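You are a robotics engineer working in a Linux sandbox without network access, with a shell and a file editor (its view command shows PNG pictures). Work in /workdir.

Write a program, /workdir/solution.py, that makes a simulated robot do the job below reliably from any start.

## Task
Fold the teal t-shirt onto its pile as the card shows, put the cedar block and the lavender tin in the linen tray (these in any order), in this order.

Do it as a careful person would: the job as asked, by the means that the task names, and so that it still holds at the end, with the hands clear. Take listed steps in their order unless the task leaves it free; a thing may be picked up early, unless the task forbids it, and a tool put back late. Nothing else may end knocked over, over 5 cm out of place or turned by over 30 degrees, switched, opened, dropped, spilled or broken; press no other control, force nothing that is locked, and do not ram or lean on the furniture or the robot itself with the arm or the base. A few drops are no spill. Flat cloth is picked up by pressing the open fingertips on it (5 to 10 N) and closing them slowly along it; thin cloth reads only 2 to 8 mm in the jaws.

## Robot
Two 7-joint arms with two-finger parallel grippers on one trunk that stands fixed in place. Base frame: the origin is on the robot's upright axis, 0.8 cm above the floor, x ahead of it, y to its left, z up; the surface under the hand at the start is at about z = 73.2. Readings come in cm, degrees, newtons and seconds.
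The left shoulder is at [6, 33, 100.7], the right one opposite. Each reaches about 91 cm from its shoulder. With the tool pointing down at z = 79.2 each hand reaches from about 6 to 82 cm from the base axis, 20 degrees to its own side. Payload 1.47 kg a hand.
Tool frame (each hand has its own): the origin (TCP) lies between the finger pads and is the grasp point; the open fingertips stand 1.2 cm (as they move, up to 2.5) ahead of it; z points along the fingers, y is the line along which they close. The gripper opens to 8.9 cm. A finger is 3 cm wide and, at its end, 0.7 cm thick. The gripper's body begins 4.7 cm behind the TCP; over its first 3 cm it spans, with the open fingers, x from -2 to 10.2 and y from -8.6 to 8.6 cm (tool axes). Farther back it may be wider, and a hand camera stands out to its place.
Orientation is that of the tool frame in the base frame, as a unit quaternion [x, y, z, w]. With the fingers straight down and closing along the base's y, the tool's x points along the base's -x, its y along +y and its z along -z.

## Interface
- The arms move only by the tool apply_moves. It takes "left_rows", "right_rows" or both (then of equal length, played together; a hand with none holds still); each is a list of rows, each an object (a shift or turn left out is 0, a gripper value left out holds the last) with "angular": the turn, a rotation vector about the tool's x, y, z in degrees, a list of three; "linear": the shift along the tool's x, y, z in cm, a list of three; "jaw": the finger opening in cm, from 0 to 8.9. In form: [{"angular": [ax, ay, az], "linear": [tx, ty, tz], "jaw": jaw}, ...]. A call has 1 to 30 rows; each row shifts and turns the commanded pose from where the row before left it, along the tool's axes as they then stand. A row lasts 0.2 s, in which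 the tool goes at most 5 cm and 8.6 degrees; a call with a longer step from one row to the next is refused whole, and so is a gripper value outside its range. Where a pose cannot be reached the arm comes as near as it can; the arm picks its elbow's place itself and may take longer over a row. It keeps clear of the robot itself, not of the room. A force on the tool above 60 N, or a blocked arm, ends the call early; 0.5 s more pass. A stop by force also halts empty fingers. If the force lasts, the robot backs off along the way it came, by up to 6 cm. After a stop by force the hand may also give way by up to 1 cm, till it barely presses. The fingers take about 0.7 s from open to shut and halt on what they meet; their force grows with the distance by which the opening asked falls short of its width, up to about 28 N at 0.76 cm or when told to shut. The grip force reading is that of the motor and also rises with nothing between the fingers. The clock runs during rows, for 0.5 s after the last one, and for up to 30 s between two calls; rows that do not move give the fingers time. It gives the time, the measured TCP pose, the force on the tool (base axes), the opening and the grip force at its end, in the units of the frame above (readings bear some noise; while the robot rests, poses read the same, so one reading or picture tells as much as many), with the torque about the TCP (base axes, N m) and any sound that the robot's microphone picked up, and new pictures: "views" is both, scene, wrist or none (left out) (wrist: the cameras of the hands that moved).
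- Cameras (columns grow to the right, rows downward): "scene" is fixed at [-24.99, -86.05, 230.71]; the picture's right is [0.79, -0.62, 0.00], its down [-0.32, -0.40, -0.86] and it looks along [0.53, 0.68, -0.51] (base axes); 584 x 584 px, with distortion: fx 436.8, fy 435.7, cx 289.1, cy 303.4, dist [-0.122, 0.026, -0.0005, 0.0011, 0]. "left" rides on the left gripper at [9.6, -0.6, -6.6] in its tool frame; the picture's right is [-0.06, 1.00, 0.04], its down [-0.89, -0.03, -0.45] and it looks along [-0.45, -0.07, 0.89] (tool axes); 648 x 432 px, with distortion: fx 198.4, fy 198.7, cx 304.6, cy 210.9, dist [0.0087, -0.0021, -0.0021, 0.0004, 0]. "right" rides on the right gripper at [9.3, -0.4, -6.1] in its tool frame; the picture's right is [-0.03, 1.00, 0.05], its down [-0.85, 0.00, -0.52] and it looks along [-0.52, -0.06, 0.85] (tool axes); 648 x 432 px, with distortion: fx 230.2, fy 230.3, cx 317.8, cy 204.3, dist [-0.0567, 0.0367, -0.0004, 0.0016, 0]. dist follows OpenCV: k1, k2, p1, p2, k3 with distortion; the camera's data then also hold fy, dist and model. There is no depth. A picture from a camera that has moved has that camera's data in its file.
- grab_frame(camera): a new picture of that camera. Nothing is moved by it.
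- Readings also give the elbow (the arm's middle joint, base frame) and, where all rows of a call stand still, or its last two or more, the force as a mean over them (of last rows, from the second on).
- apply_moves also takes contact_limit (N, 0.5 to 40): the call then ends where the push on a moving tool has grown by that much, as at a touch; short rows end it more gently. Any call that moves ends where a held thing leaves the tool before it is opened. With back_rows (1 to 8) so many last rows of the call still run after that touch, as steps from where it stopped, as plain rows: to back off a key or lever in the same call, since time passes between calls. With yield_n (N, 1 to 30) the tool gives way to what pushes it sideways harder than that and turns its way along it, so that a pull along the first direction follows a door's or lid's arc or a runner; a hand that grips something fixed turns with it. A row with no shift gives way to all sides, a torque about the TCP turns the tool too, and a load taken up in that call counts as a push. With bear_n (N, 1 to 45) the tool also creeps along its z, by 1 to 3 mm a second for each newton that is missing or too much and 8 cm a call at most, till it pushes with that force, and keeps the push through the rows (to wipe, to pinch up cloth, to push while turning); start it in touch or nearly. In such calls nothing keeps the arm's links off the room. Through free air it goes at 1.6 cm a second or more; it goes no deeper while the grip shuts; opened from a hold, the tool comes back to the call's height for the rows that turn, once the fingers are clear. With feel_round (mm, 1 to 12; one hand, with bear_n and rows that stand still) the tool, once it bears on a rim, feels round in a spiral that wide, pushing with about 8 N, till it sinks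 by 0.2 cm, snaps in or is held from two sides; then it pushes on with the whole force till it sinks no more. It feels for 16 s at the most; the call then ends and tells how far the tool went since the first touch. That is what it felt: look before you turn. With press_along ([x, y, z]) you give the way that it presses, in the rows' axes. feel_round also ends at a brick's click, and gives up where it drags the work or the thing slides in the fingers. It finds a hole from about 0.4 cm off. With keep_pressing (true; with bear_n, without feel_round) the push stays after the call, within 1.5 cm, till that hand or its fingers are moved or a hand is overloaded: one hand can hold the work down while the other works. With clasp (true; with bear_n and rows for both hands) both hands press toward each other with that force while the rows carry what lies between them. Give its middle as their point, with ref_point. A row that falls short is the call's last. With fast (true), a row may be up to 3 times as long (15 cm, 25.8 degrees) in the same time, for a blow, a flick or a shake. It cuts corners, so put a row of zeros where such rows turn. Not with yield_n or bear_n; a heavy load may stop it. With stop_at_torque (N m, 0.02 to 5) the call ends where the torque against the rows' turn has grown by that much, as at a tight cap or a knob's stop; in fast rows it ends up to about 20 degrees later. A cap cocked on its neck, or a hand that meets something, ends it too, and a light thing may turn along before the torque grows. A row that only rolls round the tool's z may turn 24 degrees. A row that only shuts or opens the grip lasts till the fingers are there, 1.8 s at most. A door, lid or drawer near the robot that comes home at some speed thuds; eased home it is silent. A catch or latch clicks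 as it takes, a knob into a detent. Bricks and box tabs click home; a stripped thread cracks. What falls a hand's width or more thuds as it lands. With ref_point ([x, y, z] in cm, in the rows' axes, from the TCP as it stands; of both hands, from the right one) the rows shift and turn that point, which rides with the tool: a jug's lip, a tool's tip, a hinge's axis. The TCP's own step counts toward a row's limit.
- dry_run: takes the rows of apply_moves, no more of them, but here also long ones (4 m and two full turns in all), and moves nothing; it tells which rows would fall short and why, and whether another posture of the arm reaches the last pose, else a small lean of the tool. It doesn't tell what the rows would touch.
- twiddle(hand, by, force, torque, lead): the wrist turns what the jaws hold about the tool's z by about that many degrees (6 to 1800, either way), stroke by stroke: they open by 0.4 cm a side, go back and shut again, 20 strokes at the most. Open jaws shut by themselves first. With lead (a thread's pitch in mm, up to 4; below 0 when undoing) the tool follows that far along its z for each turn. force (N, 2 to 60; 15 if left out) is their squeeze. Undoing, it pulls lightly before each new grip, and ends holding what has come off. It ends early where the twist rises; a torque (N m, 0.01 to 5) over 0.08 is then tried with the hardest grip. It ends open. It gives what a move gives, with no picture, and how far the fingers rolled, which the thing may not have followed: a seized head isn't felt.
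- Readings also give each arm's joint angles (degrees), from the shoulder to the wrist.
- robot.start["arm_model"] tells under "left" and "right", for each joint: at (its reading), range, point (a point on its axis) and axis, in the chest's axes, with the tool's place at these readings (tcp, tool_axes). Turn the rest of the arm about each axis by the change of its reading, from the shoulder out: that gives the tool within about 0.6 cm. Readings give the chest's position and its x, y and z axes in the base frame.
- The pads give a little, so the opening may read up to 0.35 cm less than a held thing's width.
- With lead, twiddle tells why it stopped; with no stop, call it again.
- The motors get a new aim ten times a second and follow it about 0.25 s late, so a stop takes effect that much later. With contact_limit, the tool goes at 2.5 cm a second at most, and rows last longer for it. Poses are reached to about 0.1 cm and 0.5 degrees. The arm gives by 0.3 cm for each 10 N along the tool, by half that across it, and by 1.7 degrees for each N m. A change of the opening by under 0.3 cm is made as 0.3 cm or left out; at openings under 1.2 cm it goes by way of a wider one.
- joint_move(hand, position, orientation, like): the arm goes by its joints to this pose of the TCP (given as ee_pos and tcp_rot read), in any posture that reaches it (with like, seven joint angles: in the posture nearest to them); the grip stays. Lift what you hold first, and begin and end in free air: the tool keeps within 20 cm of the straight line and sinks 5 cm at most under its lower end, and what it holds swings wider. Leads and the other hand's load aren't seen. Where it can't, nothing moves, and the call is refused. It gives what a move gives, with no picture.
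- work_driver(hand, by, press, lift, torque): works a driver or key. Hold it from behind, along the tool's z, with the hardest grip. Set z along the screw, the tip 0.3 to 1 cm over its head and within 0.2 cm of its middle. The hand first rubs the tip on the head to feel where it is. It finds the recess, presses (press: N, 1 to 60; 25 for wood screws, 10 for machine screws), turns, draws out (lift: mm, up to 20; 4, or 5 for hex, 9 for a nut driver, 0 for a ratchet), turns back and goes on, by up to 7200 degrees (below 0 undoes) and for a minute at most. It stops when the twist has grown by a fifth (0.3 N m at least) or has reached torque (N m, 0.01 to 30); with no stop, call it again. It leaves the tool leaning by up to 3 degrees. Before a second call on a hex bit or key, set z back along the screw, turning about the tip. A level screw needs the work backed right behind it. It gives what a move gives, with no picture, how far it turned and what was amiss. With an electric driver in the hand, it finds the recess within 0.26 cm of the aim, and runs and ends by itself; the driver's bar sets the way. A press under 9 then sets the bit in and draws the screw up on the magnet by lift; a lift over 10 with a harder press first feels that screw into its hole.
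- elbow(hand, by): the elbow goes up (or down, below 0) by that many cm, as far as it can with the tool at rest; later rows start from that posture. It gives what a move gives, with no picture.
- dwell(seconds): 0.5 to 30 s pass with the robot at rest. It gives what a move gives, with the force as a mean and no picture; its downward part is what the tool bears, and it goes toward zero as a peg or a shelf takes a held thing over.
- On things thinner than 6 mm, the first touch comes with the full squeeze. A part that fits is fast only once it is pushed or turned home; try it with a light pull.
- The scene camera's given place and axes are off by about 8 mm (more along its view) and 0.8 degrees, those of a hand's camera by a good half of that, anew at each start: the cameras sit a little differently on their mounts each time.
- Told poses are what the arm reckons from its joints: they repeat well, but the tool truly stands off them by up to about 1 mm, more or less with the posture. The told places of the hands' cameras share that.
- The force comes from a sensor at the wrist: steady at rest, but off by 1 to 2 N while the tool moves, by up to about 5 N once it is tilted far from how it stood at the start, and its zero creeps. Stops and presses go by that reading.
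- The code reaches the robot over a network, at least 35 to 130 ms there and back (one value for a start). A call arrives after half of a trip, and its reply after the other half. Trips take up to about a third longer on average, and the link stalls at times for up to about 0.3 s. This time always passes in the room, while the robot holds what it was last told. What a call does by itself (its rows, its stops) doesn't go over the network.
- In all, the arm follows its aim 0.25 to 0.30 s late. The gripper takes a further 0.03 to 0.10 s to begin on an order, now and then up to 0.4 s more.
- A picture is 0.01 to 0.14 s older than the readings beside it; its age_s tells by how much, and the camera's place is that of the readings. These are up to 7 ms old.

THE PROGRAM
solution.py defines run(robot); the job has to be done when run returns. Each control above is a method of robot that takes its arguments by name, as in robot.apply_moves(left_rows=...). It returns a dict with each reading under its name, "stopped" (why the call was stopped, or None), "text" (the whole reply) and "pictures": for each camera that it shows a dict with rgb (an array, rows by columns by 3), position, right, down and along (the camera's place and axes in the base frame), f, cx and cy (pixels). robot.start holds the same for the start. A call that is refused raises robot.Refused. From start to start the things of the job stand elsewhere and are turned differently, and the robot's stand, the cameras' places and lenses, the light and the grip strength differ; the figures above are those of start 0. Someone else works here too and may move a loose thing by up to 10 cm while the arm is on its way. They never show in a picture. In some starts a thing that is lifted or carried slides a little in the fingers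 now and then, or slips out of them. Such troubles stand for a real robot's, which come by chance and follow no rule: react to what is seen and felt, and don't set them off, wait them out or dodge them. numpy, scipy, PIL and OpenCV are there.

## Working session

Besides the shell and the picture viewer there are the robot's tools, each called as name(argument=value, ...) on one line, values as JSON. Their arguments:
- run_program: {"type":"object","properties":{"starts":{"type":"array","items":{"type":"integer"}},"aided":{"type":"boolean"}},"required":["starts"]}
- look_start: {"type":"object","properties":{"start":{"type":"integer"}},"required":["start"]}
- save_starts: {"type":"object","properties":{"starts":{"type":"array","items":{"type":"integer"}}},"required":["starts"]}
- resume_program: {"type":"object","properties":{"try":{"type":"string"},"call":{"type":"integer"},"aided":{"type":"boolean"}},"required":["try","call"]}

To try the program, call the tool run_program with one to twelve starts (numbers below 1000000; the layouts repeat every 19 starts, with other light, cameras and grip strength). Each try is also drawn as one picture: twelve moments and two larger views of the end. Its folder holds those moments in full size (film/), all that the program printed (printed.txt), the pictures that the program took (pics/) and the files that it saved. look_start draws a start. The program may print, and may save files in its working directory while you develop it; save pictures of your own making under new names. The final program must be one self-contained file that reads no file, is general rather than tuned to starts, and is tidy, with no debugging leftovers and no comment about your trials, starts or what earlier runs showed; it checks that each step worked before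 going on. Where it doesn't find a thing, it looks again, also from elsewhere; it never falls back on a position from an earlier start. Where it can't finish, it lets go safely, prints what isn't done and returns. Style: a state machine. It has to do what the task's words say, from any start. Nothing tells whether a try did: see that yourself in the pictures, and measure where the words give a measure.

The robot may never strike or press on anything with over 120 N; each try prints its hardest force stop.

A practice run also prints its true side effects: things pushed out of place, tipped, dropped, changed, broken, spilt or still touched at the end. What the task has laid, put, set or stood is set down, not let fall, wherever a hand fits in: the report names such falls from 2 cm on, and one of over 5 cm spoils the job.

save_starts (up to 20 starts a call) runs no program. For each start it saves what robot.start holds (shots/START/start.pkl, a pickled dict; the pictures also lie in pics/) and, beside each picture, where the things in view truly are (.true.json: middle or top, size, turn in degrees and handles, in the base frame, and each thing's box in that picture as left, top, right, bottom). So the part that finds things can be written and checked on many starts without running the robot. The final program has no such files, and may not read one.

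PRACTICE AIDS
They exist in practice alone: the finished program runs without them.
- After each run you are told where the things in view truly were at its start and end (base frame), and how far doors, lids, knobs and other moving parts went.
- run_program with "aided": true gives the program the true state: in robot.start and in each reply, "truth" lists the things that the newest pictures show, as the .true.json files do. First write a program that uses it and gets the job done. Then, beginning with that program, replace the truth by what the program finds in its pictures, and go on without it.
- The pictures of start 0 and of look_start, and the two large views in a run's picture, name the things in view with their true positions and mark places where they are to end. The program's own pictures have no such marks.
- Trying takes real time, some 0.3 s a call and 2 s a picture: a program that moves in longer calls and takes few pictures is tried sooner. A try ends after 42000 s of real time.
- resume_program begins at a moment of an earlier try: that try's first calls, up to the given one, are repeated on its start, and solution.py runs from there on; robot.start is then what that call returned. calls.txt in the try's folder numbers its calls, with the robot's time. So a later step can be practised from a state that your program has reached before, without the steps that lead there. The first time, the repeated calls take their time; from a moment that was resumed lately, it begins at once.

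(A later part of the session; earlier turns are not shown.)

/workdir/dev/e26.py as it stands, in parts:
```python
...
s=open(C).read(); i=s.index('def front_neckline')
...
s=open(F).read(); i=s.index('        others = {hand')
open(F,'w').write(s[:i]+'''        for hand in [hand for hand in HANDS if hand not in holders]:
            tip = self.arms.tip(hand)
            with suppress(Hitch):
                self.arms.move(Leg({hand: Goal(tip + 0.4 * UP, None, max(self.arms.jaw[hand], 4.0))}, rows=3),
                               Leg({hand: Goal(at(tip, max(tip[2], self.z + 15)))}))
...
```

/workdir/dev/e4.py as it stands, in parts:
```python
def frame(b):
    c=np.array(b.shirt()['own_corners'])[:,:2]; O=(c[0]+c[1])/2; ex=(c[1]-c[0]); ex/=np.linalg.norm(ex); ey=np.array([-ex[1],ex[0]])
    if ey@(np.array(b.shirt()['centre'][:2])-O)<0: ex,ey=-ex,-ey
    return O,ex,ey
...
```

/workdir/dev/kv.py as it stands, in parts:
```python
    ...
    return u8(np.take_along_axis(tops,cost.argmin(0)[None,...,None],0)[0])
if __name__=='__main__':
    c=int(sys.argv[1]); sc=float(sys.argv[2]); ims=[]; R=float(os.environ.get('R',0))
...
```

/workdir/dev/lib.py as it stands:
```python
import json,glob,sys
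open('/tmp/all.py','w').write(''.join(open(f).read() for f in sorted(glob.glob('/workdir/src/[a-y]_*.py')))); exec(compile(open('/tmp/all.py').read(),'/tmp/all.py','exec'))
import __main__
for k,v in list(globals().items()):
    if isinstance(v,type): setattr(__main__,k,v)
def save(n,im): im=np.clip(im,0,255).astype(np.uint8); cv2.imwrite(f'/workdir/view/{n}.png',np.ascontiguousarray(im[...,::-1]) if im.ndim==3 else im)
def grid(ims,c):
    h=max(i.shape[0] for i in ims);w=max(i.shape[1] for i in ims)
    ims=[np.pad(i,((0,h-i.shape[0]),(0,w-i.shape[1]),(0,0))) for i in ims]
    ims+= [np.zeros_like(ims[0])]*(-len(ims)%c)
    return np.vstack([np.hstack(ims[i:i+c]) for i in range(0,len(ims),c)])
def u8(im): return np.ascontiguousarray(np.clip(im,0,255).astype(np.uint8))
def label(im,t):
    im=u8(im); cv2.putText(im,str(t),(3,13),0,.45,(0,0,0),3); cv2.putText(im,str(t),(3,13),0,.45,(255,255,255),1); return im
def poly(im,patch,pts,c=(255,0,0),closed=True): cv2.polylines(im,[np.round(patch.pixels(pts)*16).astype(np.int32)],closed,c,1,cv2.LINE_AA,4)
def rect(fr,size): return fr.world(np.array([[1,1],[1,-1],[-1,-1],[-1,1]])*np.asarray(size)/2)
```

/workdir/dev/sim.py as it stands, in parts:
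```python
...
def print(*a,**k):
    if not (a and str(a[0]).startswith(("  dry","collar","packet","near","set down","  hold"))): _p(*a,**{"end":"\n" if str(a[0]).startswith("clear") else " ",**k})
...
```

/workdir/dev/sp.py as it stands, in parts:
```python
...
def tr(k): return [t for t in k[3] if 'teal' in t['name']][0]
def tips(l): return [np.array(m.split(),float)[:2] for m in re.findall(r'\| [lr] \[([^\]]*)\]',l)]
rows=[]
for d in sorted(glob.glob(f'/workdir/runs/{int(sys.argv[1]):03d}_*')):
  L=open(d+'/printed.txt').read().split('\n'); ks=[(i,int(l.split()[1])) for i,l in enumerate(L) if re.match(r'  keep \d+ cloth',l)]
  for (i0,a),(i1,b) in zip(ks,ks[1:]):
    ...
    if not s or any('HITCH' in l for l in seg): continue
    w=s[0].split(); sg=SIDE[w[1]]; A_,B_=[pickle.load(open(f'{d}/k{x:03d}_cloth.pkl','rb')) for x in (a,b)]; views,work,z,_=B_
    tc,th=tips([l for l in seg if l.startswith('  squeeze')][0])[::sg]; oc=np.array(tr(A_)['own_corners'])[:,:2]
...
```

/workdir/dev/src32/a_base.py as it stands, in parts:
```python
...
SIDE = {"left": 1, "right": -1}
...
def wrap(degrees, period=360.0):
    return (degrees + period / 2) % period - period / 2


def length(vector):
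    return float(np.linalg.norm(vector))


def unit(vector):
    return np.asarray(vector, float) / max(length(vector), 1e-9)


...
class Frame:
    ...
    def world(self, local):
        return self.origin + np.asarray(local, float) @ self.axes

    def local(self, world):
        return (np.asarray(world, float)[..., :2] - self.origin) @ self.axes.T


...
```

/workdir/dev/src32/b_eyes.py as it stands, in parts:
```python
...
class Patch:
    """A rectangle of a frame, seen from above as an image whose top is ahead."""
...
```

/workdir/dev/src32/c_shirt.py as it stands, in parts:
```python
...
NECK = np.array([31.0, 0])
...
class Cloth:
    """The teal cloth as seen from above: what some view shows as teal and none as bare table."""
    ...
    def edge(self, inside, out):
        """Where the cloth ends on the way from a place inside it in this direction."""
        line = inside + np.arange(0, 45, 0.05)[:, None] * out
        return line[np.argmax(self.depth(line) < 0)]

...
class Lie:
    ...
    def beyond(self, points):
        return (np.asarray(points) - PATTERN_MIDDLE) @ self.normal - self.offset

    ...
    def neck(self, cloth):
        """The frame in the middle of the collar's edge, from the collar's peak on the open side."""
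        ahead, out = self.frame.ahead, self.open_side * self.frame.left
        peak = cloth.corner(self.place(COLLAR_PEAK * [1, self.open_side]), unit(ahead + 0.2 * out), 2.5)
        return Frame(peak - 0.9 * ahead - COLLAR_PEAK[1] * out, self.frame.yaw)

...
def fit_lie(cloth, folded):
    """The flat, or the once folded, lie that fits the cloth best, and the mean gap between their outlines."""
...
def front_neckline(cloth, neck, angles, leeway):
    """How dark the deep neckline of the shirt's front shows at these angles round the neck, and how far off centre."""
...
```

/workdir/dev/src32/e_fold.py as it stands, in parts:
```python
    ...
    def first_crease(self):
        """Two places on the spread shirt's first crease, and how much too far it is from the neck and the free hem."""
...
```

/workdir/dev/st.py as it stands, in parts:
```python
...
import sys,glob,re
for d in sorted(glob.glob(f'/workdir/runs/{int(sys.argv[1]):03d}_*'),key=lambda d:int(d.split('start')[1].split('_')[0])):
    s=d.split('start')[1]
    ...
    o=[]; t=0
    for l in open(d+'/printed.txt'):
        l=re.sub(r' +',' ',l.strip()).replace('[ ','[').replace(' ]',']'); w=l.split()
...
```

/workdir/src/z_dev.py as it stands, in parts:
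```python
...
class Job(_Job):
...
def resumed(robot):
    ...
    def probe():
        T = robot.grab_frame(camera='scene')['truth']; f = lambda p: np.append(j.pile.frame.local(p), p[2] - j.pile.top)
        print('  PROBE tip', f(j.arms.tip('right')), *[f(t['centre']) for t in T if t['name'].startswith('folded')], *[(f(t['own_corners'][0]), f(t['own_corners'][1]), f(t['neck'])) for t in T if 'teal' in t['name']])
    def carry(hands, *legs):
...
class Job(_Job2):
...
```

run_program(starts=[385,386,383,380,387,390,381,389,404,405,399,402], aided=true)

```text
start 385: the program ran to its end; ended at 976 s after 426 calls; force stops 0; side effects: none; picture: runs/033_start385/film.png
truly, at the start (base frame, cm): teal baby t-shirt middle [77.7, 35.9, 77.5], its own corners (two of the hem, then the upper outer ends) [[73.3, 31.7, 74.3], [76.5, 33.6, 74.3], [86.4, 31.7, 74.7], [73.4, 44.6, 74.2]], the middle of its top edge [85.5, 41.1, 74.8], 24% lying open; cedar block middle [55.1, 47.4, 75.1], turned -71.0 degrees; linen tray top [73.3, -26.0, 74.5], turned -87.0 degrees; lavender tin middle [56.2, 34.6, 75.3], turned 36.0 degrees; folded baby t-shirt middle [68.4, -26.8, 77.5], turned -86.0 degrees; folded baby t-shirt middle [68.9, -26.1, 75.5], turned -88.0 degrees; linen tray middle [73.3, -26.0, 75.2], turned -87.0 degrees
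truly, at the end (base frame, cm): teal baby t-shirt middle [74.1, 12.1, 74.6], its own corners (two of the hem, then the upper outer ends) [[64.9, 30.1, 74.3], [79.3, 29.1, 74.7], [72.9, 1.4, 75.1], [56.1, 3.9, 74.3]], the middle of its top edge [76.9, -2.7, 74.3], 73% lying open; cedar block middle [55.1, 47.4, 75.1], turned -71.0 degrees; linen tray top [73.3, -26.0, 74.5], turned -87.0 degrees; lavender tin middle [56.2, 34.6, 75.3], turned 36.0 degrees; folded baby t-shirt middle [68.4, -26.8, 77.5], turned -86.0 degrees; folded baby t-shirt middle [68.9, -26.1, 75.5], turned -88.0 degrees; linen tray middle [73.3, -26.0, 75.2], turned -87.0 degrees; folding card middle [96.1, -23.1, 85.8], turned -84.0 degrees
truly, parts that move: brown carton back wall turns from 90 (shut) to 0 (open) degrees: 178 at the start, 178 to 178 on the way, 178 at the end; brown carton back top flap turns from 90 (shut) to 0 (open) degrees: 0 at the start, 0 to 0 on the way, 0 at the end; brown carton back bottom flap turns from 90 (shut) to 0 (open) degrees: 0 at the start, 0 to 0 on the way, 0 at the end; brown carton left bottom flap turns from 90 (shut) to 0 (open) degrees: 0 at the start, 0 to 0 on the way, 0 at the end

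start 386: the program ran to its end; ended at 978 s after 437 calls; force stops 0; side effects: none; picture: runs/033_start386/film.png
truly, at the start (base frame, cm): teal baby t-shirt middle [76.7, 42.0, 76.1], its own corners (two of the hem, then the upper outer ends) [[79.3, 43.6, 73.3], [82.4, 37.6, 73.3], [80.9, 34.5, 73.2], [70.8, 47.2, 73.3]], the middle of its top edge [78.3, 39.4, 76.9], 23% lying open; cedar block middle [54.4, 54.0, 74.1], turned -127.0 degrees; linen tray top [74.7, -24.3, 73.6], turned -85.0 degrees; lavender tin middle [58.2, 43.9, 74.2], turned 11.0 degrees; folded baby t-shirt middle [69.8, -25.3, 76.6], turned -84.0 degrees; folded baby t-shirt middle [70.3, -24.6, 74.6], turned -86.0 degrees; linen tray middle [74.7, -24.3, 74.3], turned -85.0 degrees
truly, at the end (base frame, cm): teal baby t-shirt middle [70.4, 11.9, 73.7], its own corners (two of the hem, then the upper outer ends) [[58.0, 27.7, 73.3], [70.9, 29.9, 74.2], [70.8, 2.0, 74.0], [54.3, 0.7, 73.9]], the middle of its top edge [76.0, -3.0, 73.3], 73% lying open; cedar block middle [54.4, 54.0, 74.1], turned -127.0 degrees; linen tray top [74.7, -24.3, 73.6], turned -85.0 degrees; lavender tin middle [58.2, 43.9, 74.2], turned 11.0 degrees; folded baby t-shirt middle [69.8, -25.3, 76.6], turned -84.0 degrees; folded baby t-shirt middle [70.3, -24.6, 74.6], turned -86.0 degrees; linen tray middle [74.7, -24.3, 74.3], turned -85.0 degrees; folding card middle [97.4, -20.6, 84.8], turned -84.0 degrees
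truly, parts that move: brown carton back bottom flap turns from 90 (shut) to 0 (open) degrees: 0 at the start, 0 to 0 on the way, 0 at the end; brown carton front bottom flap turns from 90 (shut) to 0 (open) degrees: 0 at the start, 0 to 0 on the way, 0 at the end; brown carton left bottom flap turns from 90 (shut) to 0 (open) degrees: 0 at the start, 0 to 0 on the way, 0 at the end

start 383: the program ran to its end; ended at 805 s after 362 calls; force stops 0; side effects: none; picture: runs/033_start383/film.png
truly, at the start (base frame, cm): teal baby t-shirt middle [76.5, 38.1, 76.9], its own corners (two of the hem, then the upper outer ends) [[81.2, 42.0, 73.7], [77.9, 40.4, 73.7], [68.1, 42.7, 74.1], [80.5, 29.2, 73.6]], the middle of its top edge [68.6, 33.3, 74.2], 24% lying open; cedar block middle [56.0, 49.6, 74.6], turned -91.0 degrees; linen tray top [70.5, -23.5, 73.9], turned -90.0 degrees; lavender tin middle [56.4, 39.0, 74.7], turned 3.0 degrees; folded baby t-shirt middle [65.9, -24.0, 76.9], turned -89.0 degrees; folded baby t-shirt middle [66.4, -23.4, 74.9], turned -92.0 degrees; linen tray middle [70.5, -23.5, 74.6], turned -90.0 degrees
truly, at the end (base frame, cm): teal baby t-shirt middle [73.6, 14.8, 74.2], its own corners (two of the hem, then the upper outer ends) [[74.8, 29.7, 74.1], [64.9, 31.0, 74.1], [56.9, 11.0, 74.1], [71.2, 3.8, 74.4]], the middle of its top edge [75.3, 1.9, 73.7], 61% lying open; cedar block middle [56.0, 49.6, 74.6], turned -91.0 degrees; linen tray top [70.6, -23.7, 73.9], turned -90.0 degrees; lavender tin middle [56.4, 39.0, 74.7], turned 3.0 degrees; folded baby t-shirt middle [65.9, -24.2, 76.9], turned -89.0 degrees; folded baby t-shirt middle [66.5, -23.6, 74.9], turned -91.0 degrees; linen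 tray middle [70.6, -23.7, 74.6], turned -90.0 degrees
truly, parts that move: brown carton back wall turns from 90 (shut) to 0 (open) degrees: 178 at the start, 178 to 178 on the way, 178 at the end; brown carton back bottom flap turns from 90 (shut) to 0 (open) degrees: 0 at the start, 0 to 0 on the way, 0 at the end

start 380: the program ran to its end; ended at 979 s after 448 calls; force stops 0; side effects: none; picture: runs/033_start380/film.png
truly, at the start (base frame, cm): teal baby t-shirt middle [76.3, 33.1, 76.2], its own corners (two of the hem, then the upper outer ends) [[79.0, 34.5, 73.3], [81.6, 28.3, 73.3], [79.8, 25.3, 73.2], [70.8, 38.8, 73.4]], the middle of its top edge [77.6, 30.4, 76.9], 23% lying open; cedar block middle [55.1, 48.0, 74.2], turned -113.0 degrees; linen tray top [68.2, -31.5, 73.6], turned -89.0 degrees; lavender tin middle [60.8, 32.9, 74.3], turned -24.0 degrees; folded baby t-shirt middle [63.5, -32.1, 76.6], turned -88.0 degrees; folded baby t-shirt middle [64.0, -31.5, 74.6], turned -91.0 degrees; linen tray middle [68.2, -31.5, 74.3], turned -89.0 degrees
truly, at the end (base frame, cm): teal baby t-shirt middle [72.6, 6.1, 73.7], its own corners (two of the hem, then the upper outer ends) [[65.5, 23.4, 73.3], [78.0, 21.7, 73.7], [70.5, -6.0, 74.0], [54.3, 0.8, 73.5]], the middle of its top edge [74.0, -8.9, 73.3], 67% lying open; cedar block middle [55.1, 48.0, 74.2], turned -113.0 degrees; linen tray top [68.2, -31.5, 73.6], turned -89.0 degrees; lavender tin middle [60.8, 33.0, 74.3], turned -24.0 degrees; folded baby t-shirt middle [63.5, -32.1, 76.6], turned -88.0 degrees; folded baby t-shirt middle [64.0, -31.5, 74.6], turned -91.0 degrees; linen tray middle [68.2, -31.5, 74.3], turned -89.0 degrees;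 folding card middle [92.1, -31.7, 84.8], turned -88.0 degrees
truly, parts that move: brown carton back wall turns from 90 (shut) to 0 (open) degrees: 178 at the start, 178 to 178 on the way, 178 at the end; brown carton back bottom flap turns from 90 (shut) to 0 (open) degrees: 0 at the start, 0 to 0 on the way, 0 at the end

start 387: the program ran to its end; ended at 956 s after 436 calls; force stops 0; side effects: none; picture: runs/033_start387/film.png
truly, at the start (base frame, cm): teal baby t-shirt middle [77.9, 19.0, 77.6], its own corners (two of the hem, then the upper outer ends) [[81.3, 23.5, 74.9], [83.2, 15.4, 74.9], [80.1, 9.4, 76.0], [72.0, 16.1, 74.9]], the middle of its top edge [74.6, 14.1, 80.5], 24% lying open; cedar block middle [59.8, 36.1, 75.8], turned -85.0 degrees; linen tray top [66.6, -45.3, 75.1], turned -101.0 degrees; lavender tin middle [61.1, 26.0, 75.9], turned 6.0 degrees; folded baby t-shirt middle [61.9, -44.9, 78.2], turned -100.0 degrees; folded baby t-shirt middle [62.5, -44.4, 76.2], turned -102.0 degrees
truly, at the end (base frame, cm): teal baby t-shirt middle [72.5, -3.5, 75.4], its own corners (two of the hem, then the upper outer ends) [[74.8, -19.7, 75.5], [66.0, -21.9, 74.9], [54.2, 2.7, 75.5], [70.5, 7.2, 75.9]], the middle of its top edge [73.9, 11.8, 75.0], 70% lying open; cedar block middle [59.8, 36.1, 75.8], turned -85.0 degrees; linen tray top [66.6, -45.3, 75.1], turned -101.0 degrees; lavender tin middle [61.1, 26.0, 75.9], turned 6.0 degrees; folding card middle [90.8, -42.5, 86.4], turned -91.0 degrees; folded baby t-shirt middle [61.9, -44.9, 78.2], turned -100.0 degrees; folded baby t-shirt middle [62.5, -44.4, 76.2], turned -102.0 degrees; linen tray middle [66.6, -45.3, 75.8], turned -101.0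 degrees
truly, parts that move: brown carton left bottom flap turns from 90 (shut) to 0 (open) degrees: 0 at the start, 0 to 0 on the way, 0 at the end; brown carton front bottom flap turns from 90 (shut) to 0 (open) degrees: 0 at the start, 0 to 0 on the way, 0 at the end

start 390: the program ran to its end; ended at 954 s after 430 calls; force stops 0; side effects: none; picture: runs/033_start390/film.png
truly, at the start (base frame, cm): teal baby t-shirt middle [82.3, 19.7, 76.1], its own corners (two of the hem, then the upper outer ends) [[79.4, 18.8, 73.2], [77.7, 25.3, 73.2], [79.8, 28.0, 73.1], [86.9, 13.3, 73.3]], the middle of its top edge [81.3, 22.6, 76.8], 22% lying open; cedar block middle [63.5, 38.3, 74.0], turned -95.0 degrees; linen tray top [63.3, -35.1, 73.5], turned -97.0 degrees; lavender tin middle [63.2, 26.9, 74.1], turned -3.0 degrees; folded baby t-shirt middle [58.8, -35.1, 76.5], turned -96.0 degrees; folded baby t-shirt middle [59.4, -34.5, 74.5], turned -99.0 degrees; linen tray middle [63.3, -35.1, 74.2], turned -97.0 degrees; folding card middle [88.0, -44.1, 84.7], turned -97.0 degrees
truly, at the end (base frame, cm): teal baby t-shirt middle [74.4, -3.5, 73.7], its own corners (two of the hem, then the upper outer ends) [[68.9, -22.1, 73.2], [77.9, -14.2, 73.6], [73.5, 9.9, 73.6], [55.9, -0.2, 73.4]], the middle of its top edge [74.5, 11.1, 73.2], 70% lying open; cedar block middle [63.5, 38.3, 74.0], turned -95.0 degrees; linen tray top [63.3, -35.1, 73.5], turned -97.0 degrees; lavender tin middle [63.2, 26.9, 74.1], turned -3.0 degrees; linen tray middle [63.3, -35.1, 74.2], turned -97.0 degrees; folded baby t-shirt middle [58.8, -35.1, 76.5], turned -96.0 degrees; folded baby t-shirt middle [59.4, -34.5, 74.5], turned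 -99.0 degrees; folding card middle [88.0, -44.1, 84.7], turned -97.0 degrees
truly, parts that move: brown carton left bottom flap turns from 90 (shut) to 0 (open) degrees: 0 at the start, 0 to 0 on the way, 0 at the end; brown carton front bottom flap turns from 90 (shut) to 0 (open) degrees: 0 at the start, 0 to 0 on the way, 0 at the end; brown carton back bottom flap turns from 90 (shut) to 0 (open) degrees: 0 at the start, 0 to 0 on the way, 0 at the end; brown carton right bottom flap turns from 90 (shut) to 0 (open) degrees: -0 at the start, -0 to -0 on the way, -0 at the end

start 381: the program ran to its end; ended at 968 s after 450 calls; force stops 0; side effects: none; picture: runs/033_start381/film.png
truly, at the start (base frame, cm): teal baby t-shirt middle [79.9, 12.0, 78.3], its own corners (two of the hem, then the upper outer ends) [[84.9, 15.4, 75.1], [81.4, 14.1, 75.1], [71.9, 17.4, 75.6], [82.8, 2.7, 75.1]], the middle of its top edge [71.4, 8.0, 75.7], 24% lying open; cedar block middle [59.1, 25.7, 75.9], turned -95.0 degrees; linen tray top [65.2, -46.6, 75.4], turned -92.0 degrees; lavender tin middle [59.2, 11.0, 76.1], turned -18.0 degrees; folded baby t-shirt middle [60.7, -47.0, 78.4], turned -91.0 degrees; folded baby t-shirt middle [61.2, -46.4, 76.4], turned -93.0 degrees
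truly, at the end (base frame, cm): teal baby t-shirt middle [73.0, -11.9, 75.5], its own corners (two of the hem, then the upper outer ends) [[64.8, 7.1, 75.6], [76.8, 3.6, 75.6], [71.0, -22.0, 76.1], [54.3, -18.4, 75.7]], the middle of its top edge [74.1, -27.2, 75.1], 75% lying open; cedar block middle [59.1, 25.7, 75.9], turned -95.0 degrees; linen tray top [65.2, -46.6, 75.4], turned -92.0 degrees; lavender tin middle [59.2, 11.0, 76.1], turned -18.0 degrees; folded baby t-shirt middle [60.7, -47.0, 78.4], turned -91.0 degrees; folded baby t-shirt middle [61.2, -46.4, 76.4], turned -93.0 degrees; linen tray middle [65.2, -46.6, 76.1], turned -92.0 degrees; folding card middle [87.7, -53.8, 86.6], turned -95.0 degrees
truly, parts that move: brown carton left bottom flap turns from 90 (shut) to 0 (open) degrees: 0 at the start, 0 to 0 on the way, 0 at the end; brown carton front bottom flap turns from 90 (shut) to 0 (open) degrees: 0 at the start, 0 to 0 on the way, 0 at the end

start 389: the program ran to its end; ended at 878 s after 416 calls; force stops 0; side effects: none; picture: runs/033_start389/film.png
truly, at the start (base frame, cm): teal baby t-shirt middle [80.6, 20.5, 77.5], its own corners (two of the hem, then the upper outer ends) [[77.8, 19.4, 74.7], [75.6, 25.7, 74.7], [77.6, 28.5, 74.6], [85.6, 14.4, 74.7]], the middle of its top edge [79.5, 23.3, 78.3], 22% lying open; cedar block middle [60.5, 39.5, 75.5], turned -72.0 degrees; linen tray top [66.4, -39.3, 75.0], turned -94.0 degrees; lavender tin middle [63.1, 23.9, 75.6], turned 19.0 degrees; folded baby t-shirt middle [61.5, -39.5, 78.0], turned -93.0 degrees; folded baby t-shirt middle [62.1, -38.9, 76.0], turned -96.0 degrees
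truly, at the end (base frame, cm): teal baby t-shirt middle [73.6, -3.9, 75.4], its own corners (two of the hem, then the upper outer ends) [[65.9, -12.0, 74.7], [74.1, -18.8, 76.3], [71.1, 8.6, 75.6], [57.0, 2.8, 75.0]], the middle of its top edge [77.7, 9.9, 74.7], 58% lying open; cedar block middle [60.5, 39.5, 75.5], turned -72.0 degrees; linen tray top [66.4, -39.3, 75.0], turned -94.0 degrees; lavender tin middle [63.1, 23.9, 75.6], turned 19.0 degrees; folded baby t-shirt middle [61.5, -39.5, 78.0], turned -93.0 degrees; folded baby t-shirt middle [62.1, -38.9, 76.0], turned -96.0 degrees; linen tray middle [66.4, -39.3, 75.7], turned -94.0 degrees
truly, parts that move: brown carton left bottom flap turns from 90 (shut) to 0 (open) degrees: 0 at the start, 0 to 0 on the way, 0 at the end; brown carton front bottom flap turns from 90 (shut) to 0 (open) degrees: 0 at the start, 0 to 0 on the way, 0 at the end; brown carton back bottom flap turns from 90 (shut) to 0 (open) degrees: 0 at the start, 0 to 0 on the way, 0 at the end

start 404: the program ran to its end; ended at 893 s after 400 calls; force stops 0; side effects: none; picture: runs/033_start404/film.png
truly, at the start (base frame, cm): teal baby t-shirt middle [77.7, 35.9, 77.5], its own corners (two of the hem, then the upper outer ends) [[73.3, 31.7, 74.3], [76.5, 33.6, 74.3], [86.4, 31.7, 74.7], [73.4, 44.6, 74.2]], the middle of its top edge [85.5, 41.1, 74.8], 24% lying open; cedar block middle [55.1, 47.4, 75.1], turned -71.0 degrees; linen tray top [73.3, -26.0, 74.5], turned -87.0 degrees; lavender tin middle [56.2, 34.6, 75.3], turned 36.0 degrees
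truly, at the end (base frame, cm): teal baby t-shirt middle [75.1, 12.7, 74.9], its own corners (two of the hem, then the upper outer ends) [[77.5, 28.8, 74.5], [68.9, 26.2, 74.3], [57.2, 7.3, 74.5], [73.0, 1.2, 75.1]], the middle of its top edge [77.2, -1.3, 74.3], 63% lying open; cedar block middle [55.1, 47.4, 75.1], turned -71.0 degrees; linen tray top [73.3, -26.0, 74.5], turned -87.0 degrees; lavender tin middle [56.2, 34.6, 75.3], turned 36.0 degrees; folded baby t-shirt middle [68.4, -26.8, 77.5], turned -86.0 degrees; folded baby t-shirt middle [68.9, -26.1, 75.5], turned -88.0 degrees; linen tray middle [73.3, -26.0, 75.2], turned -87.0 degrees
truly, parts that move: brown carton back wall turns from 90 (shut) to 0 (open) degrees: 178 at the start, 178 to 178 on the way, 178 at the end; brown carton back top flap turns from 90 (shut) to 0 (open) degrees: 0 at the start, 0 to 0 on the way, 0 at the end; brown carton back bottom flap turns from 90 (shut) to 0 (open) degrees: 0 at the start, 0 to 0 on the way, 0 at the end; brown carton right wall turns from 90 (shut) to 0 (open) degrees: 2 at the start, 2 to 2 on the way, 2 at the end; brown carton left bottom flap turns from 90 (shut) to 0 (open) degrees: 0 at the start, 0 to 0 on the way, 0 at the end

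start 405: the program ran to its end; ended at 919 s after 395 calls; force stops 0; side effects: none; picture: runs/033_start405/film.png
truly, at the start (base frame, cm): teal baby t-shirt middle [76.7, 42.0, 76.1], its own corners (two of the hem, then the upper outer ends) [[79.3, 43.6, 73.3], [82.4, 37.6, 73.3], [80.9, 34.6, 73.2], [70.8, 47.3, 73.3]], the middle of its top edge [78.3, 39.4, 76.9], 23% lying open; cedar block middle [54.4, 54.0, 74.1], turned -127.0 degrees; linen tray top [74.7, -24.3, 73.6], turned -85.0 degrees; lavender tin middle [58.2, 43.9, 74.2], turned 11.0 degrees; folded baby t-shirt middle [69.8, -25.3, 76.6], turned -84.0 degrees; folded baby t-shirt middle [70.3, -24.6, 74.6], turned -86.0 degrees; linen tray middle [74.7, -24.3, 74.3], turned -85.0 degrees
truly, at the end (base frame, cm): teal baby t-shirt middle [71.6, 13.8, 74.0], its own corners (two of the hem, then the upper outer ends) [[60.3, 28.5, 74.0], [72.3, 28.4, 75.4], [69.1, 4.0, 74.1], [56.3, 8.9, 73.8]], the middle of its top edge [76.5, 1.8, 73.3], 53% lying open; cedar block middle [54.4, 54.0, 74.1], turned -127.0 degrees; linen tray top [74.7, -24.3, 73.6], turned -85.0 degrees; lavender tin middle [58.2, 43.9, 74.2], turned 11.0 degrees; folded baby t-shirt middle [69.8, -25.3, 76.6], turned -84.0 degrees; folded baby t-shirt middle [70.3, -24.6, 74.6], turned -86.0 degrees; linen tray middle [74.7, -24.3, 74.3], turned -85.0 degrees

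start 399: the program ran to its end; ended at 960 s after 436 calls; force stops 0; side effects: none; picture: runs/033_start399/film.png
truly, at the start (base frame, cm): teal baby t-shirt middle [76.3, 33.1, 76.2], its own corners (two of the hem, then the upper outer ends) [[79.0, 34.5, 73.3], [81.6, 28.3, 73.3], [79.8, 25.3, 73.2], [70.8, 38.8, 73.4]], the middle of its top edge [77.6, 30.4, 76.9], 23% lying open; cedar block middle [55.1, 48.0, 74.2], turned -113.0 degrees; linen tray top [68.2, -31.5, 73.6], turned -89.0 degrees; lavender tin middle [60.8, 32.9, 74.3], turned -24.0 degrees; folded baby t-shirt middle [63.5, -32.1, 76.6], turned -88.0 degrees; folded baby t-shirt middle [64.0, -31.5, 74.6], turned -91.0 degrees; linen tray middle [68.2, -31.5, 74.3], turned -89.0 degrees; folding card middle [92.1, -31.7, 84.8], turned -88.0 degrees
truly, at the end (base frame, cm): teal baby t-shirt middle [72.4, 6.9, 73.7], its own corners (two of the hem, then the upper outer ends) [[74.9, 22.4, 75.2], [65.6, 22.1, 73.3], [54.4, -0.2, 73.5], [70.0, -5.2, 74.2]], the middle of its top edge [75.2, -7.2, 73.3], 65% lying open; cedar block middle [55.1, 48.0, 74.2], turned -113.0 degrees; linen tray top [68.2, -31.5, 73.6], turned -89.0 degrees; lavender tin middle [60.8, 32.9, 74.3], turned -24.0 degrees; folded baby t-shirt middle [63.5, -32.1, 76.6], turned -88.0 degrees; folded baby t-shirt middle [64.0, -31.5, 74.6], turned -91.0 degrees; linen tray middle [68.2, -31.5, 74.3], turned -89.0 degrees; folding card middle [92.1, -31.7, 84.8], turned -88.0 degrees
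truly, parts that move: brown carton back bottom flap turns from 90 (shut) to 0 (open) degrees: 0 at the start, 0 to 0 on the way, 0 at the end

start 402: the program ran to its end; ended at 949 s after 441 calls; force stops 0; side effects: none; picture: runs/033_start402/film.png
truly, at the start (base frame, cm): teal baby t-shirt middle [76.5, 38.1, 76.9], its own corners (two of the hem, then the upper outer ends) [[81.2, 42.1, 73.7], [77.9, 40.4, 73.7], [68.1, 42.7, 74.1], [80.5, 29.2, 73.6]], the middle of its top edge [68.6, 33.3, 74.2], 24% lying open; cedar block middle [56.0, 49.6, 74.6], turned -91.0 degrees; linen tray top [70.5, -23.5, 73.9], turned -90.0 degrees; lavender tin middle [56.4, 39.0, 74.7], turned 3.0 degrees; folded baby t-shirt middle [65.9, -24.0, 76.9], turned -89.0 degrees; folded baby t-shirt middle [66.4, -23.4, 74.9], turned -92.0 degrees; linen tray middle [70.5, -23.5, 74.6], turned -90.0 degrees
truly, at the end (base frame, cm): teal baby t-shirt middle [72.4, 16.5, 74.3], its own corners (two of the hem, then the upper outer ends) [[69.6, 31.9, 73.7], [76.4, 30.7, 74.1], [71.4, 3.7, 74.4], [53.3, 16.0, 74.0]], the middle of its top edge [70.0, 2.3, 73.7], 66% lying open; cedar block middle [56.0, 49.6, 74.6], turned -91.0 degrees; linen tray top [70.5, -23.6, 73.9], turned -90.0 degrees; lavender tin middle [56.4, 39.0, 74.7], turned 3.0 degrees; folded baby t-shirt middle [65.9, -24.1, 76.9], turned -89.0 degrees; folded baby t-shirt middle [66.4, -23.5, 74.9], turned -91.0 degrees; linen tray middle [70.5, -23.6, 74.6], turned -90.0 degrees
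truly, parts that move: brown carton back wall turns from 90 (shut) to 0 (open) degrees: 178 at the start, 178 to 178 on the way, 178 at the end; brown carton back bottom flap turns from 90 (shut) to 0 (open) degrees: 0 at the start, 0 to 0 on the way, 0 at the end
```

```bash
cd /workdir/dev; cat > xp.py <<'EOF'
"""xp.py RUN: table of randomised spreads -> xpRUN.pkl"""
from kv import *
import re, warnings; warnings.simplefilter('ignore')
def tr(k): return [t for t in k[3] if 'teal' in t['name']][0]
def tips(l): return [np.array(m.split(),float)[:2] for m in re.findall(r'\| [lr] \[([^\]]*)\]',l)]
def one(d):
  rows=[]; L=open(d+'/printed.txt').read().split('\n'); ks=[(i,int(l.split()[1])) for i,l in enumerate(L) if re.match(r'  keep \d+ cloth',l)]
  for (i0,a),(i1,b) in zip(ks,ks[1:]):
    seg=L[i0:i1]; s=[l for l in seg if l.startswith('spread')]
    if not s: continue
    P=[l for l in seg if l.startswith('PAR')]; r=eval(P[0][4:]) if P else {}; w=s[0].split(); sg=SIDE[w[1]]
    r.update(start=d.split('start')[1],k=b,k0=a,sg=sg,c=float(w[3]),askew=int(w[5]),hitch=' '.join(l for l in seg if l.startswith('Hitch')))
    g=[l for l in seg[:seg.index(s[0])] if l.startswith('GEO')]
    if g: r['reach'],r['rise']=map(float,g[-1].split()[1:])
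    rows.append(r)
    if r['hitch']: continue
    A_,B_=[pickle.load(open(f'{d}/k{x:03d}_cloth.pkl','rb')) for x in (a,b)]; views,work,z,_=B_
    tc,th=tips([l for l in seg if l.startswith('  squeeze')][0])[::sg]; r['len']=length(tc-th)
    pa=Patch(work,(-5,48),(-70,70),5); cl=Cloth(views,pa,z+.3); lie,m=fit_lie(cl,True); r['m']=m; r['area']=cl.area; r['near']=work.local(cl.rim)[:,0].min()
    if A_[3]:
        oc=np.array(tr(A_)['own_corners'])[:,:2]; c0=Cloth(A_[0],pa,z+.3)
        u=unit(tc-th); v=np.array([-u[1],u[0]]); v*=np.sign(v@(th-c0.middle)); al=u*np.cos(.31)-v*np.sin(.31); out=v*np.cos(.31)+u*np.sin(.31)
        hc=min(oc[:2],key=lambda p:length(p-th)); cc=min(oc[2:],key=lambda p:length(p-tc))
        r.update(hAl=(th-hc)@al,hIn=(hc-th)@out,cAl=(cc-tc)@al,cIn=(cc-tc)@out)
        t=tr(B_); o=work.local(np.array(t['own_corners'])); nk=work.local(t['neck']); hem=o[:2][np.argsort(o[:2,0])]; cuff=o[2:][np.argsort(o[2:,0])]
        r.update(neck=nk[0]-r['c'],hemN=hem[0,0]-r['c'],nh=length(nk-hem[0]),nf=(nk[1]-hem[1,1])*sg,ch_=length(cuff[0]-hem[0]))
    cr=-lie.beyond(np.array([(0,0),NECK])); r['yaw']=wrap(lie.frame.yaw-work.yaw-90*sg)*sg
    r['ok']=m<.6 and lie.open_side==sg and abs(r['yaw'])<25 and cr.min()>0 and cr.max()<16
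    if r['ok']:
        f=lie.frame; o=sg*f.left; e=lambda xs,w:np.array([f.local(cl.edge(f.world([x,0]),w*o))[1]*sg*w for x in xs])
        r['L']=f.local(lie.neck(cl).origin)[0]-f.local(cl.edge(f.world([5,4*sg]),-f.ahead))[0]
        xs=np.arange(2.,30); ed=e(xs,-1); r['bow']=np.polyfit((xs-16)/14,ed,2)[0]; r['rough']=np.std(ed-np.polyval(np.polyfit(xs,ed,1),xs))
        xs=np.arange(2.,16); p=np.polyfit(xs,e(xs,1),1); n=f.local(lie.neck(cl).origin); r['half']=np.polyval(p,n[0])-n[1]*sg
        class Rb: start={}
        j=Job(Rb); j.cloth,j.lie=cl,lie; r['sN'],r['sH']=j.first_crease()[1]
        r['up']=float(front_neckline(cl,lie.neck(cl),sg*np.linspace(32,70,18),(1,1))[0]>.03)
        rim=f.local(cl.rim); far=rim[rim[:,1]*sg<0]; r['Lc']=np.ptp(far[:,0])
  return rows
if __name__=='__main__':
    from multiprocessing import Pool
    R=[x for o in Pool(2).map(one,sorted(glob.glob(f'/workdir/runs/{int(sys.argv[1]):03d}_*'))) for x in o]; pickle.dump(R,open(f'xp{int(sys.argv[1])}.pkl','wb')); print(len(R))
EOF
time python3 xp.py 33
cat > xr.py <<'EOF'
import pickle,sys,numpy as np
from collections import Counter
def reg(R,X,Y):
    print(' '*12,*[f'{x:>12}' for x in X])
    for y in Y:
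        S=[r for r in R if y in r and all(x in r for x in X)]; st=sorted({(r['start'],r['sg']) for r in S})
        A=np.array([[r[x] for x in X]+[(r['start'],r['sg'])==s for s in st] for r in S],float); b=np.array([r[y] for r in S],float)
        c=np.linalg.lstsq(A,b,rcond=None)[0]; sd=np.sqrt(((b-A@c)**2).sum()/(len(b)-A.shape[1])); se=sd*np.sqrt(np.diag(np.linalg.pinv(A.T@A)))
        print(f'{y:5}{b.mean():7.2f}',*[f'{c[i]:7.3f}({c[i]/se[i]:3.0f})' if abs(c[i]/se[i])>1.7 else ' '*11+'.' for i in range(len(X))],f'sd {sd:.2f} n{len(b)}')
if __name__=='__main__':
    R=pickle.load(open(f'xp{sys.argv[1]}.pkl','rb')); print(Counter(r['hitch'] for r in R))
    reg(R,sys.argv[2].split(),'ok m area L Lc bow rough half nh nf yaw sN sH near neck hemN'.split())
EOF
python3 xr.py 33 "s0 s1 s2 dh dl dm rise lat ch cAl cIn hAl"
```

```text
275
Counter({'': 275})
                       s0           s1           s2           dh           dl           dm         rise          lat           ch          cAl          cIn          hAl
ok      0.95  -0.020( -2)  -0.021( -2)            .            .  -0.014( -2)            .            .            .            .   0.094(  4)   0.154(  4)   0.054(  2) sd 0.19 n275
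m       0.24            .   0.026(  4)            .            .            .            .   0.027(  2)   0.008(  2)   0.016(  2)  -0.033( -2)            .            . sd 0.12 n275
area  667.73            . -12.560( -5)  -6.546( -3)            .  -2.924( -2)            .            .            . -14.061( -6)  21.366(  4)            .            . sd 43.31 n275
L      32.07            .  -0.243( -4)            .   0.085(  2)            .            .  -0.244( -2)            .  -0.133( -2)            .  -0.659( -3)            . sd 1.05 n262
Lc     32.55   0.121(  2)  -0.345( -6)            .            .            .            .  -0.293( -2)            .  -0.155( -3)            .            .  -0.348( -2) sd 1.05 n262
bow     0.39   0.122(  3)   0.143(  4)   0.199(  6)            .            .   0.181(  6)   0.205(  3)            .   0.170(  5)            .            .  -0.281( -3) sd 0.63 n262
rough   0.39  -0.023( -2)   0.052(  4)   0.031(  3)            .            .            .   0.052(  2)   0.017(  3)   0.031(  3)            .            .            . sd 0.21 n262
half   14.24            .   0.166(  2)            .            .            .            .   0.598(  3)   0.092(  2)            .            .   0.661(  2)  -0.453( -2) sd 1.53 n262
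nh     33.25            .  -0.407( -3)            .            .            .            .            .            .            .   0.877(  3)            .  -0.743( -2) sd 2.53 n275
nf     30.27            .  -0.475( -5)   0.251(  3)            .            .  -0.178( -2)            .  -0.096( -2)   0.196(  2)   0.791(  4)            .   0.562(  2) sd 1.77 n275
yaw     5.49            .            .            .            .            .   3.290(  5)            .   0.798(  2)  -2.009( -3)            . -13.385( -5)            . sd 13.71 n275
sN      0.35            .  -0.144( -2)  -0.294( -5)            .            .            .  -0.374( -3)            .  -0.838(-14)   0.738(  5)  -1.026( -4)   0.472(  3) sd 1.07 n262
sH     -1.74            .  -0.213( -2)            .            .            .            .            .            .            .            .  -1.427( -3)            . sd 2.09 n262
near    5.09            .   0.468(  7)            .            .            .   0.121(  2)   0.834(  7)            .   0.750( 12)  -0.559( -5)   0.861(  4)            . sd 1.10 n275
neck    1.82            .   0.536(  6)            .            .            .  -0.236( -3)   0.582(  3)            .   1.120( 13)  -0.552( -3)   1.805(  5)  -0.523( -2) sd 1.59 n275
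hemN   -7.68            .   0.259(  2)            .   0.161(  2)            .   1.130( 10)            .            .            .   0.679(  3)            .   0.782(  2) sd 2.27 n275
real	0m49.991s
user	1m32.113s
sys	0m3.343s
```

```bash
cd /workdir/dev; cat > xq.py <<'EOF'
from xr import *
import matplotlib; matplotlib.use('Agg'); import matplotlib.pyplot as plt
EOF
python3 xq.py 2>&1 | tail -1
cat > xq.py <<'EOF'
from xr import *
R=pickle.load(open('xp33.pkl','rb'))
for r in R:
    r['Df']=np.linalg.norm([24+r['s1'],r['reach']-(r['c']+10.3+r['dm']),12.7+r['rise']+r['ch']-4.5])
    r['Dh']=np.hypot(24+r['s0'],7+r['dh']); r['Dm']=np.linalg.norm([24+(r['s0']+r['s1'])/2,5+r['dl'],4])
    r['De']=np.hypot(24+r['s2'],6.5+r['dm']+r['ch']/2)
    r['good']=float(r['ok'] and r['m']<.2 and r['rough']<.33 and r['L']>32)
for x in 'Df Dh Dm De s0 s1 s2 dh dl dm ch lat cAl cIn hAl hIn len'.split():
    S=sorted(R,key=lambda r:r[x]); print(x)
    for part in np.array_split(np.arange(len(S)),5):
        P=[S[i] for i in part]; md=lambda k:np.median([r[k] for r in P if k in r])
        print(f"   {md(x):5.1f} good {np.mean([r['good'] for r in P]):.2f} m {md('m'):.2f} L {md('L'):.1f} Lc {md('Lc'):.1f} rough {md('rough'):.2f} bow {md('bow'):5.2f} half {md('half'):.1f} area {md('area'):.0f}")
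EOF
python3 xq.py
```

```text
ModuleNotFoundError: No module named 'matplotlib'
Df
    24.2 good 0.60 m 0.15 L 33.0 Lc 33.3 rough 0.26 bow  0.04 half 13.8 area 712
    24.9 good 0.55 m 0.16 L 32.8 Lc 33.2 rough 0.26 bow  0.23 half 14.0 area 689
    25.8 good 0.35 m 0.21 L 32.3 Lc 32.5 rough 0.35 bow  0.34 half 14.2 area 675
    26.6 good 0.20 m 0.24 L 31.9 Lc 32.1 rough 0.45 bow  0.71 half 14.3 area 657
    27.4 good 0.11 m 0.27 L 32.0 Lc 31.9 rough 0.45 bow  0.77 half 14.7 area 638
Dh
    23.4 good 0.29 m 0.24 L 31.9 Lc 32.4 rough 0.41 bow  0.52 half 14.1 area 664
    24.2 good 0.36 m 0.21 L 32.3 Lc 32.6 rough 0.35 bow  0.38 half 14.2 area 673
    24.9 good 0.38 m 0.20 L 32.3 Lc 32.5 rough 0.35 bow  0.29 half 14.2 area 668
    25.5 good 0.38 m 0.21 L 32.6 Lc 32.9 rough 0.32 bow  0.40 half 14.2 area 683
    26.5 good 0.38 m 0.19 L 32.5 Lc 32.9 rough 0.32 bow  0.45 half 14.2 area 679
Dm
    23.8 good 0.53 m 0.18 L 32.8 Lc 33.3 rough 0.30 bow  0.23 half 13.9 area 688
    24.5 good 0.42 m 0.20 L 32.3 Lc 32.6 rough 0.35 bow  0.24 half 14.0 area 678
    25.0 good 0.27 m 0.21 L 32.2 Lc 32.3 rough 0.34 bow  0.43 half 14.2 area 678
    25.4 good 0.33 m 0.20 L 32.5 Lc 32.8 rough 0.38 bow  0.52 half 14.1 area 671
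    26.2 good 0.25 m 0.23 L 32.1 Lc 32.3 rough 0.40 bow  0.61 half 14.4 area 659
De
    23.8 good 0.40 m 0.19 L 32.1 Lc 32.4 rough 0.31 bow -0.01 half 14.1 area 678
    24.6 good 0.40 m 0.20 L 32.5 Lc 32.7 rough 0.32 bow  0.11 half 14.3 area 693
    25.3 good 0.45 m 0.18 L 32.6 Lc 33.0 rough 0.30 bow  0.34 half 14.0 area 680
    26.2 good 0.31 m 0.23 L 32.1 Lc 32.8 rough 0.43 bow  0.55 half 14.1 area 660
    26.9 good 0.24 m 0.23 L 32.2 Lc 32.5 rough 0.39 bow  0.90 half 14.1 area 653
s0
    -1.7 good 0.33 m 0.21 L 32.2 Lc 32.5 rough 0.36 bow  0.48 half 13.9 area 655
    -0.9 good 0.36 m 0.21 L 32.2 Lc 32.6 rough 0.40 bow  0.32 half 14.2 area 678
    -0.3 good 0.31 m 0.21 L 32.3 Lc 32.4 rough 0.34 bow  0.27 half 14.2 area 674
     0.7 good 0.45 m 0.18 L 32.7 Lc 33.2 rough 0.30 bow  0.41 half 14.2 area 688
     1.5 good 0.35 m 0.21 L 32.5 Lc 32.9 rough 0.33 bow  0.44 half 14.1 area 678
s1
    -1.2 good 0.64 m 0.16 L 32.9 Lc 33.4 rough 0.25 bow  0.04 half 13.9 area 701
    -0.5 good 0.44 m 0.19 L 32.6 Lc 32.9 rough 0.31 bow  0.32 half 14.1 area 691
     0.3 good 0.33 m 0.25 L 32.0 Lc 32.3 rough 0.42 bow  0.38 half 14.3 area 666
     1.1 good 0.27 m 0.22 L 32.1 Lc 32.2 rough 0.43 bow  0.54 half 14.3 area 671
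     1.9 good 0.13 m 0.24 L 32.1 Lc 32.1 rough 0.42 bow  0.68 half 14.5 area 650
s2
    -1.2 good 0.31 m 0.23 L 32.1 Lc 32.3 rough 0.33 bow  0.16 half 14.3 area 677
    -0.4 good 0.49 m 0.17 L 32.6 Lc 32.6 rough 0.33 bow  0.16 half 14.2 area 692
     0.4 good 0.44 m 0.18 L 32.6 Lc 32.9 rough 0.28 bow  0.20 half 14.0 area 681
     1.3 good 0.35 m 0.21 L 32.2 Lc 32.7 rough 0.43 bow  0.55 half 14.0 area 666
     2.0 good 0.22 m 0.24 L 32.2 Lc 32.7 rough 0.39 bow  0.80 half 13.9 area 662
dh
    -2.4 good 0.27 m 0.23 L 32.2 Lc 32.6 rough 0.35 bow  0.54 half 14.1 area 659
    -1.1 good 0.35 m 0.20 L 32.4 Lc 32.6 rough 0.35 bow  0.48 half 14.2 area 678
    -0.1 good 0.44 m 0.19 L 32.5 Lc 32.7 rough 0.32 bow  0.28 half 14.1 area 678
     1.0 good 0.31 m 0.23 L 32.3 Lc 32.4 rough 0.39 bow  0.28 half 14.2 area 676
     2.2 good 0.44 m 0.18 L 32.3 Lc 32.8 rough 0.32 bow  0.32 half 14.0 area 679
dl
    -2.5 good 0.36 m 0.19 L 32.3 Lc 32.7 rough 0.33 bow  0.50 half 14.1 area 678
    -1.2 good 0.35 m 0.20 L 32.3 Lc 32.8 rough 0.38 bow  0.52 half 14.1 area 679
     0.3 good 0.47 m 0.18 L 32.6 Lc 33.1 rough 0.32 bow  0.25 half 14.1 area 677
     1.4 good 0.35 m 0.23 L 32.3 Lc 32.4 rough 0.35 bow  0.50 half 14.2 area 668
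     2.4 good 0.27 m 0.22 L 32.3 Lc 32.4 rough 0.38 bow  0.32 half 14.2 area 675
dm
    -1.1 good 0.38 m 0.19 L 32.3 Lc 33.1 rough 0.35 bow  0.06 half 13.8 area 676
    -0.3 good 0.29 m 0.22 L 32.2 Lc 32.3 rough 0.37 bow  0.18 half 14.2 area 653
     0.4 good 0.42 m 0.19 L 32.3 Lc 32.7 rough 0.33 bow  0.44 half 14.3 area 679
     1.4 good 0.36 m 0.20 L 32.3 Lc 32.7 rough 0.36 bow  0.42 half 14.2 area 678
     2.5 good 0.35 m 0.22 L 32.5 Lc 32.6 rough 0.34 bow  0.75 half 14.2 area 679
ch
    -2.6 good 0.53 m 0.16 L 32.9 Lc 33.1 rough 0.28 bow  0.20 half 13.9 area 707
    -1.8 good 0.42 m 0.18 L 32.5 Lc 33.0 rough 0.30 bow  0.09 half 13.9 area 689
    -0.8 good 0.36 m 0.21 L 32.3 Lc 32.9 rough 0.31 bow  0.52 half 14.3 area 679
    -0.1 good 0.27 m 0.21 L 32.1 Lc 32.5 rough 0.43 bow  0.84 half 14.3 area 663
     0.5 good 0.22 m 0.24 L 32.3 Lc 32.3 rough 0.44 bow  0.55 half 14.3 area 667
lat
    -3.0 good 0.45 m 0.18 L 32.6 Lc 32.9 rough 0.31 bow  0.25 half 14.1 area 683
    -1.7 good 0.38 m 0.21 L 32.4 Lc 32.7 rough 0.33 bow  0.34 half 14.1 area 668
    -0.4 good 0.36 m 0.21 L 32.3 Lc 32.5 rough 0.35 bow  0.52 half 13.9 area 677
     1.0 good 0.36 m 0.20 L 32.4 Lc 32.8 rough 0.34 bow  0.55 half 14.2 area 675
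     3.2 good 0.24 m 0.23 L 32.3 Lc 32.3 rough 0.41 bow  0.44 half 14.3 area 675
cAl
     1.0 good 0.25 m 0.22 L 32.5 Lc 32.7 rough 0.32 bow  0.45 half 14.2 area 658
     1.3 good 0.31 m 0.21 L 32.4 Lc 32.5 rough 0.35 bow  0.51 half 14.1 area 680
     1.4 good 0.40 m 0.19 L 32.5 Lc 32.8 rough 0.35 bow  0.29 half 14.2 area 679
     1.6 good 0.36 m 0.22 L 32.0 Lc 32.5 rough 0.34 bow  0.41 half 14.0 area 667
     1.8 good 0.47 m 0.17 L 32.2 Lc 32.8 rough 0.37 bow  0.33 half 14.1 area 683
cIn
     1.1 good 0.42 m 0.19 L 32.6 Lc 33.1 rough 0.31 bow  0.25 half 13.8 area 696
     1.3 good 0.42 m 0.19 L 32.5 Lc 32.9 rough 0.38 bow  0.19 half 14.2 area 688
     1.4 good 0.31 m 0.21 L 32.4 Lc 32.7 rough 0.34 bow  0.43 half 14.3 area 676
     1.6 good 0.40 m 0.21 L 32.4 Lc 32.4 rough 0.32 bow  0.48 half 14.3 area 675
     1.9 good 0.25 m 0.22 L 32.0 Lc 32.4 rough 0.41 bow  0.68 half 14.1 area 644
hAl
     0.8 good 0.35 m 0.21 L 32.1 Lc 32.4 rough 0.40 bow  0.55 half 14.3 area 657
     1.3 good 0.35 m 0.21 L 32.4 Lc 32.8 rough 0.35 bow  0.34 half 14.1 area 679
     1.4 good 0.44 m 0.18 L 32.6 Lc 33.0 rough 0.29 bow  0.19 half 14.2 area 692
     1.6 good 0.36 m 0.21 L 32.4 Lc 32.6 rough 0.34 bow  0.50 half 14.0 area 669
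     1.8 good 0.31 m 0.21 L 32.3 Lc 32.6 rough 0.34 bow  0.42 half 13.9 area 669
hIn
     0.7 good 0.45 m 0.18 L 32.3 Lc 33.2 rough 0.29 bow  0.28 half 14.1 area 679
     1.6 good 0.42 m 0.19 L 32.6 Lc 33.2 rough 0.32 bow  0.43 half 14.2 area 683
     1.9 good 0.33 m 0.21 L 32.3 Lc 32.6 rough 0.34 bow  0.27 half 14.1 area 669
     2.1 good 0.29 m 0.21 L 32.3 Lc 32.4 rough 0.39 bow  0.48 half 14.1 area 676
     2.4 good 0.31 m 0.24 L 32.3 Lc 32.1 rough 0.39 bow  0.48 half 14.3 area 660
len
    21.2 good 0.35 m 0.23 L 32.1 Lc 33.2 rough 0.31 bow  0.48 half 14.0 area 645
    23.8 good 0.42 m 0.18 L 32.3 Lc 32.7 rough 0.36 bow  0.46 half 14.2 area 674
    24.4 good 0.24 m 0.21 L 32.1 Lc 32.3 rough 0.41 bow  0.26 half 14.4 area 673
    24.7 good 0.42 m 0.19 L 32.5 Lc 32.8 rough 0.32 bow  0.40 half 14.0 area 692
    25.1 good 0.38 m 0.21 L 32.7 Lc 32.9 rough 0.33 bow  0.41 half 14.2 area 680
```

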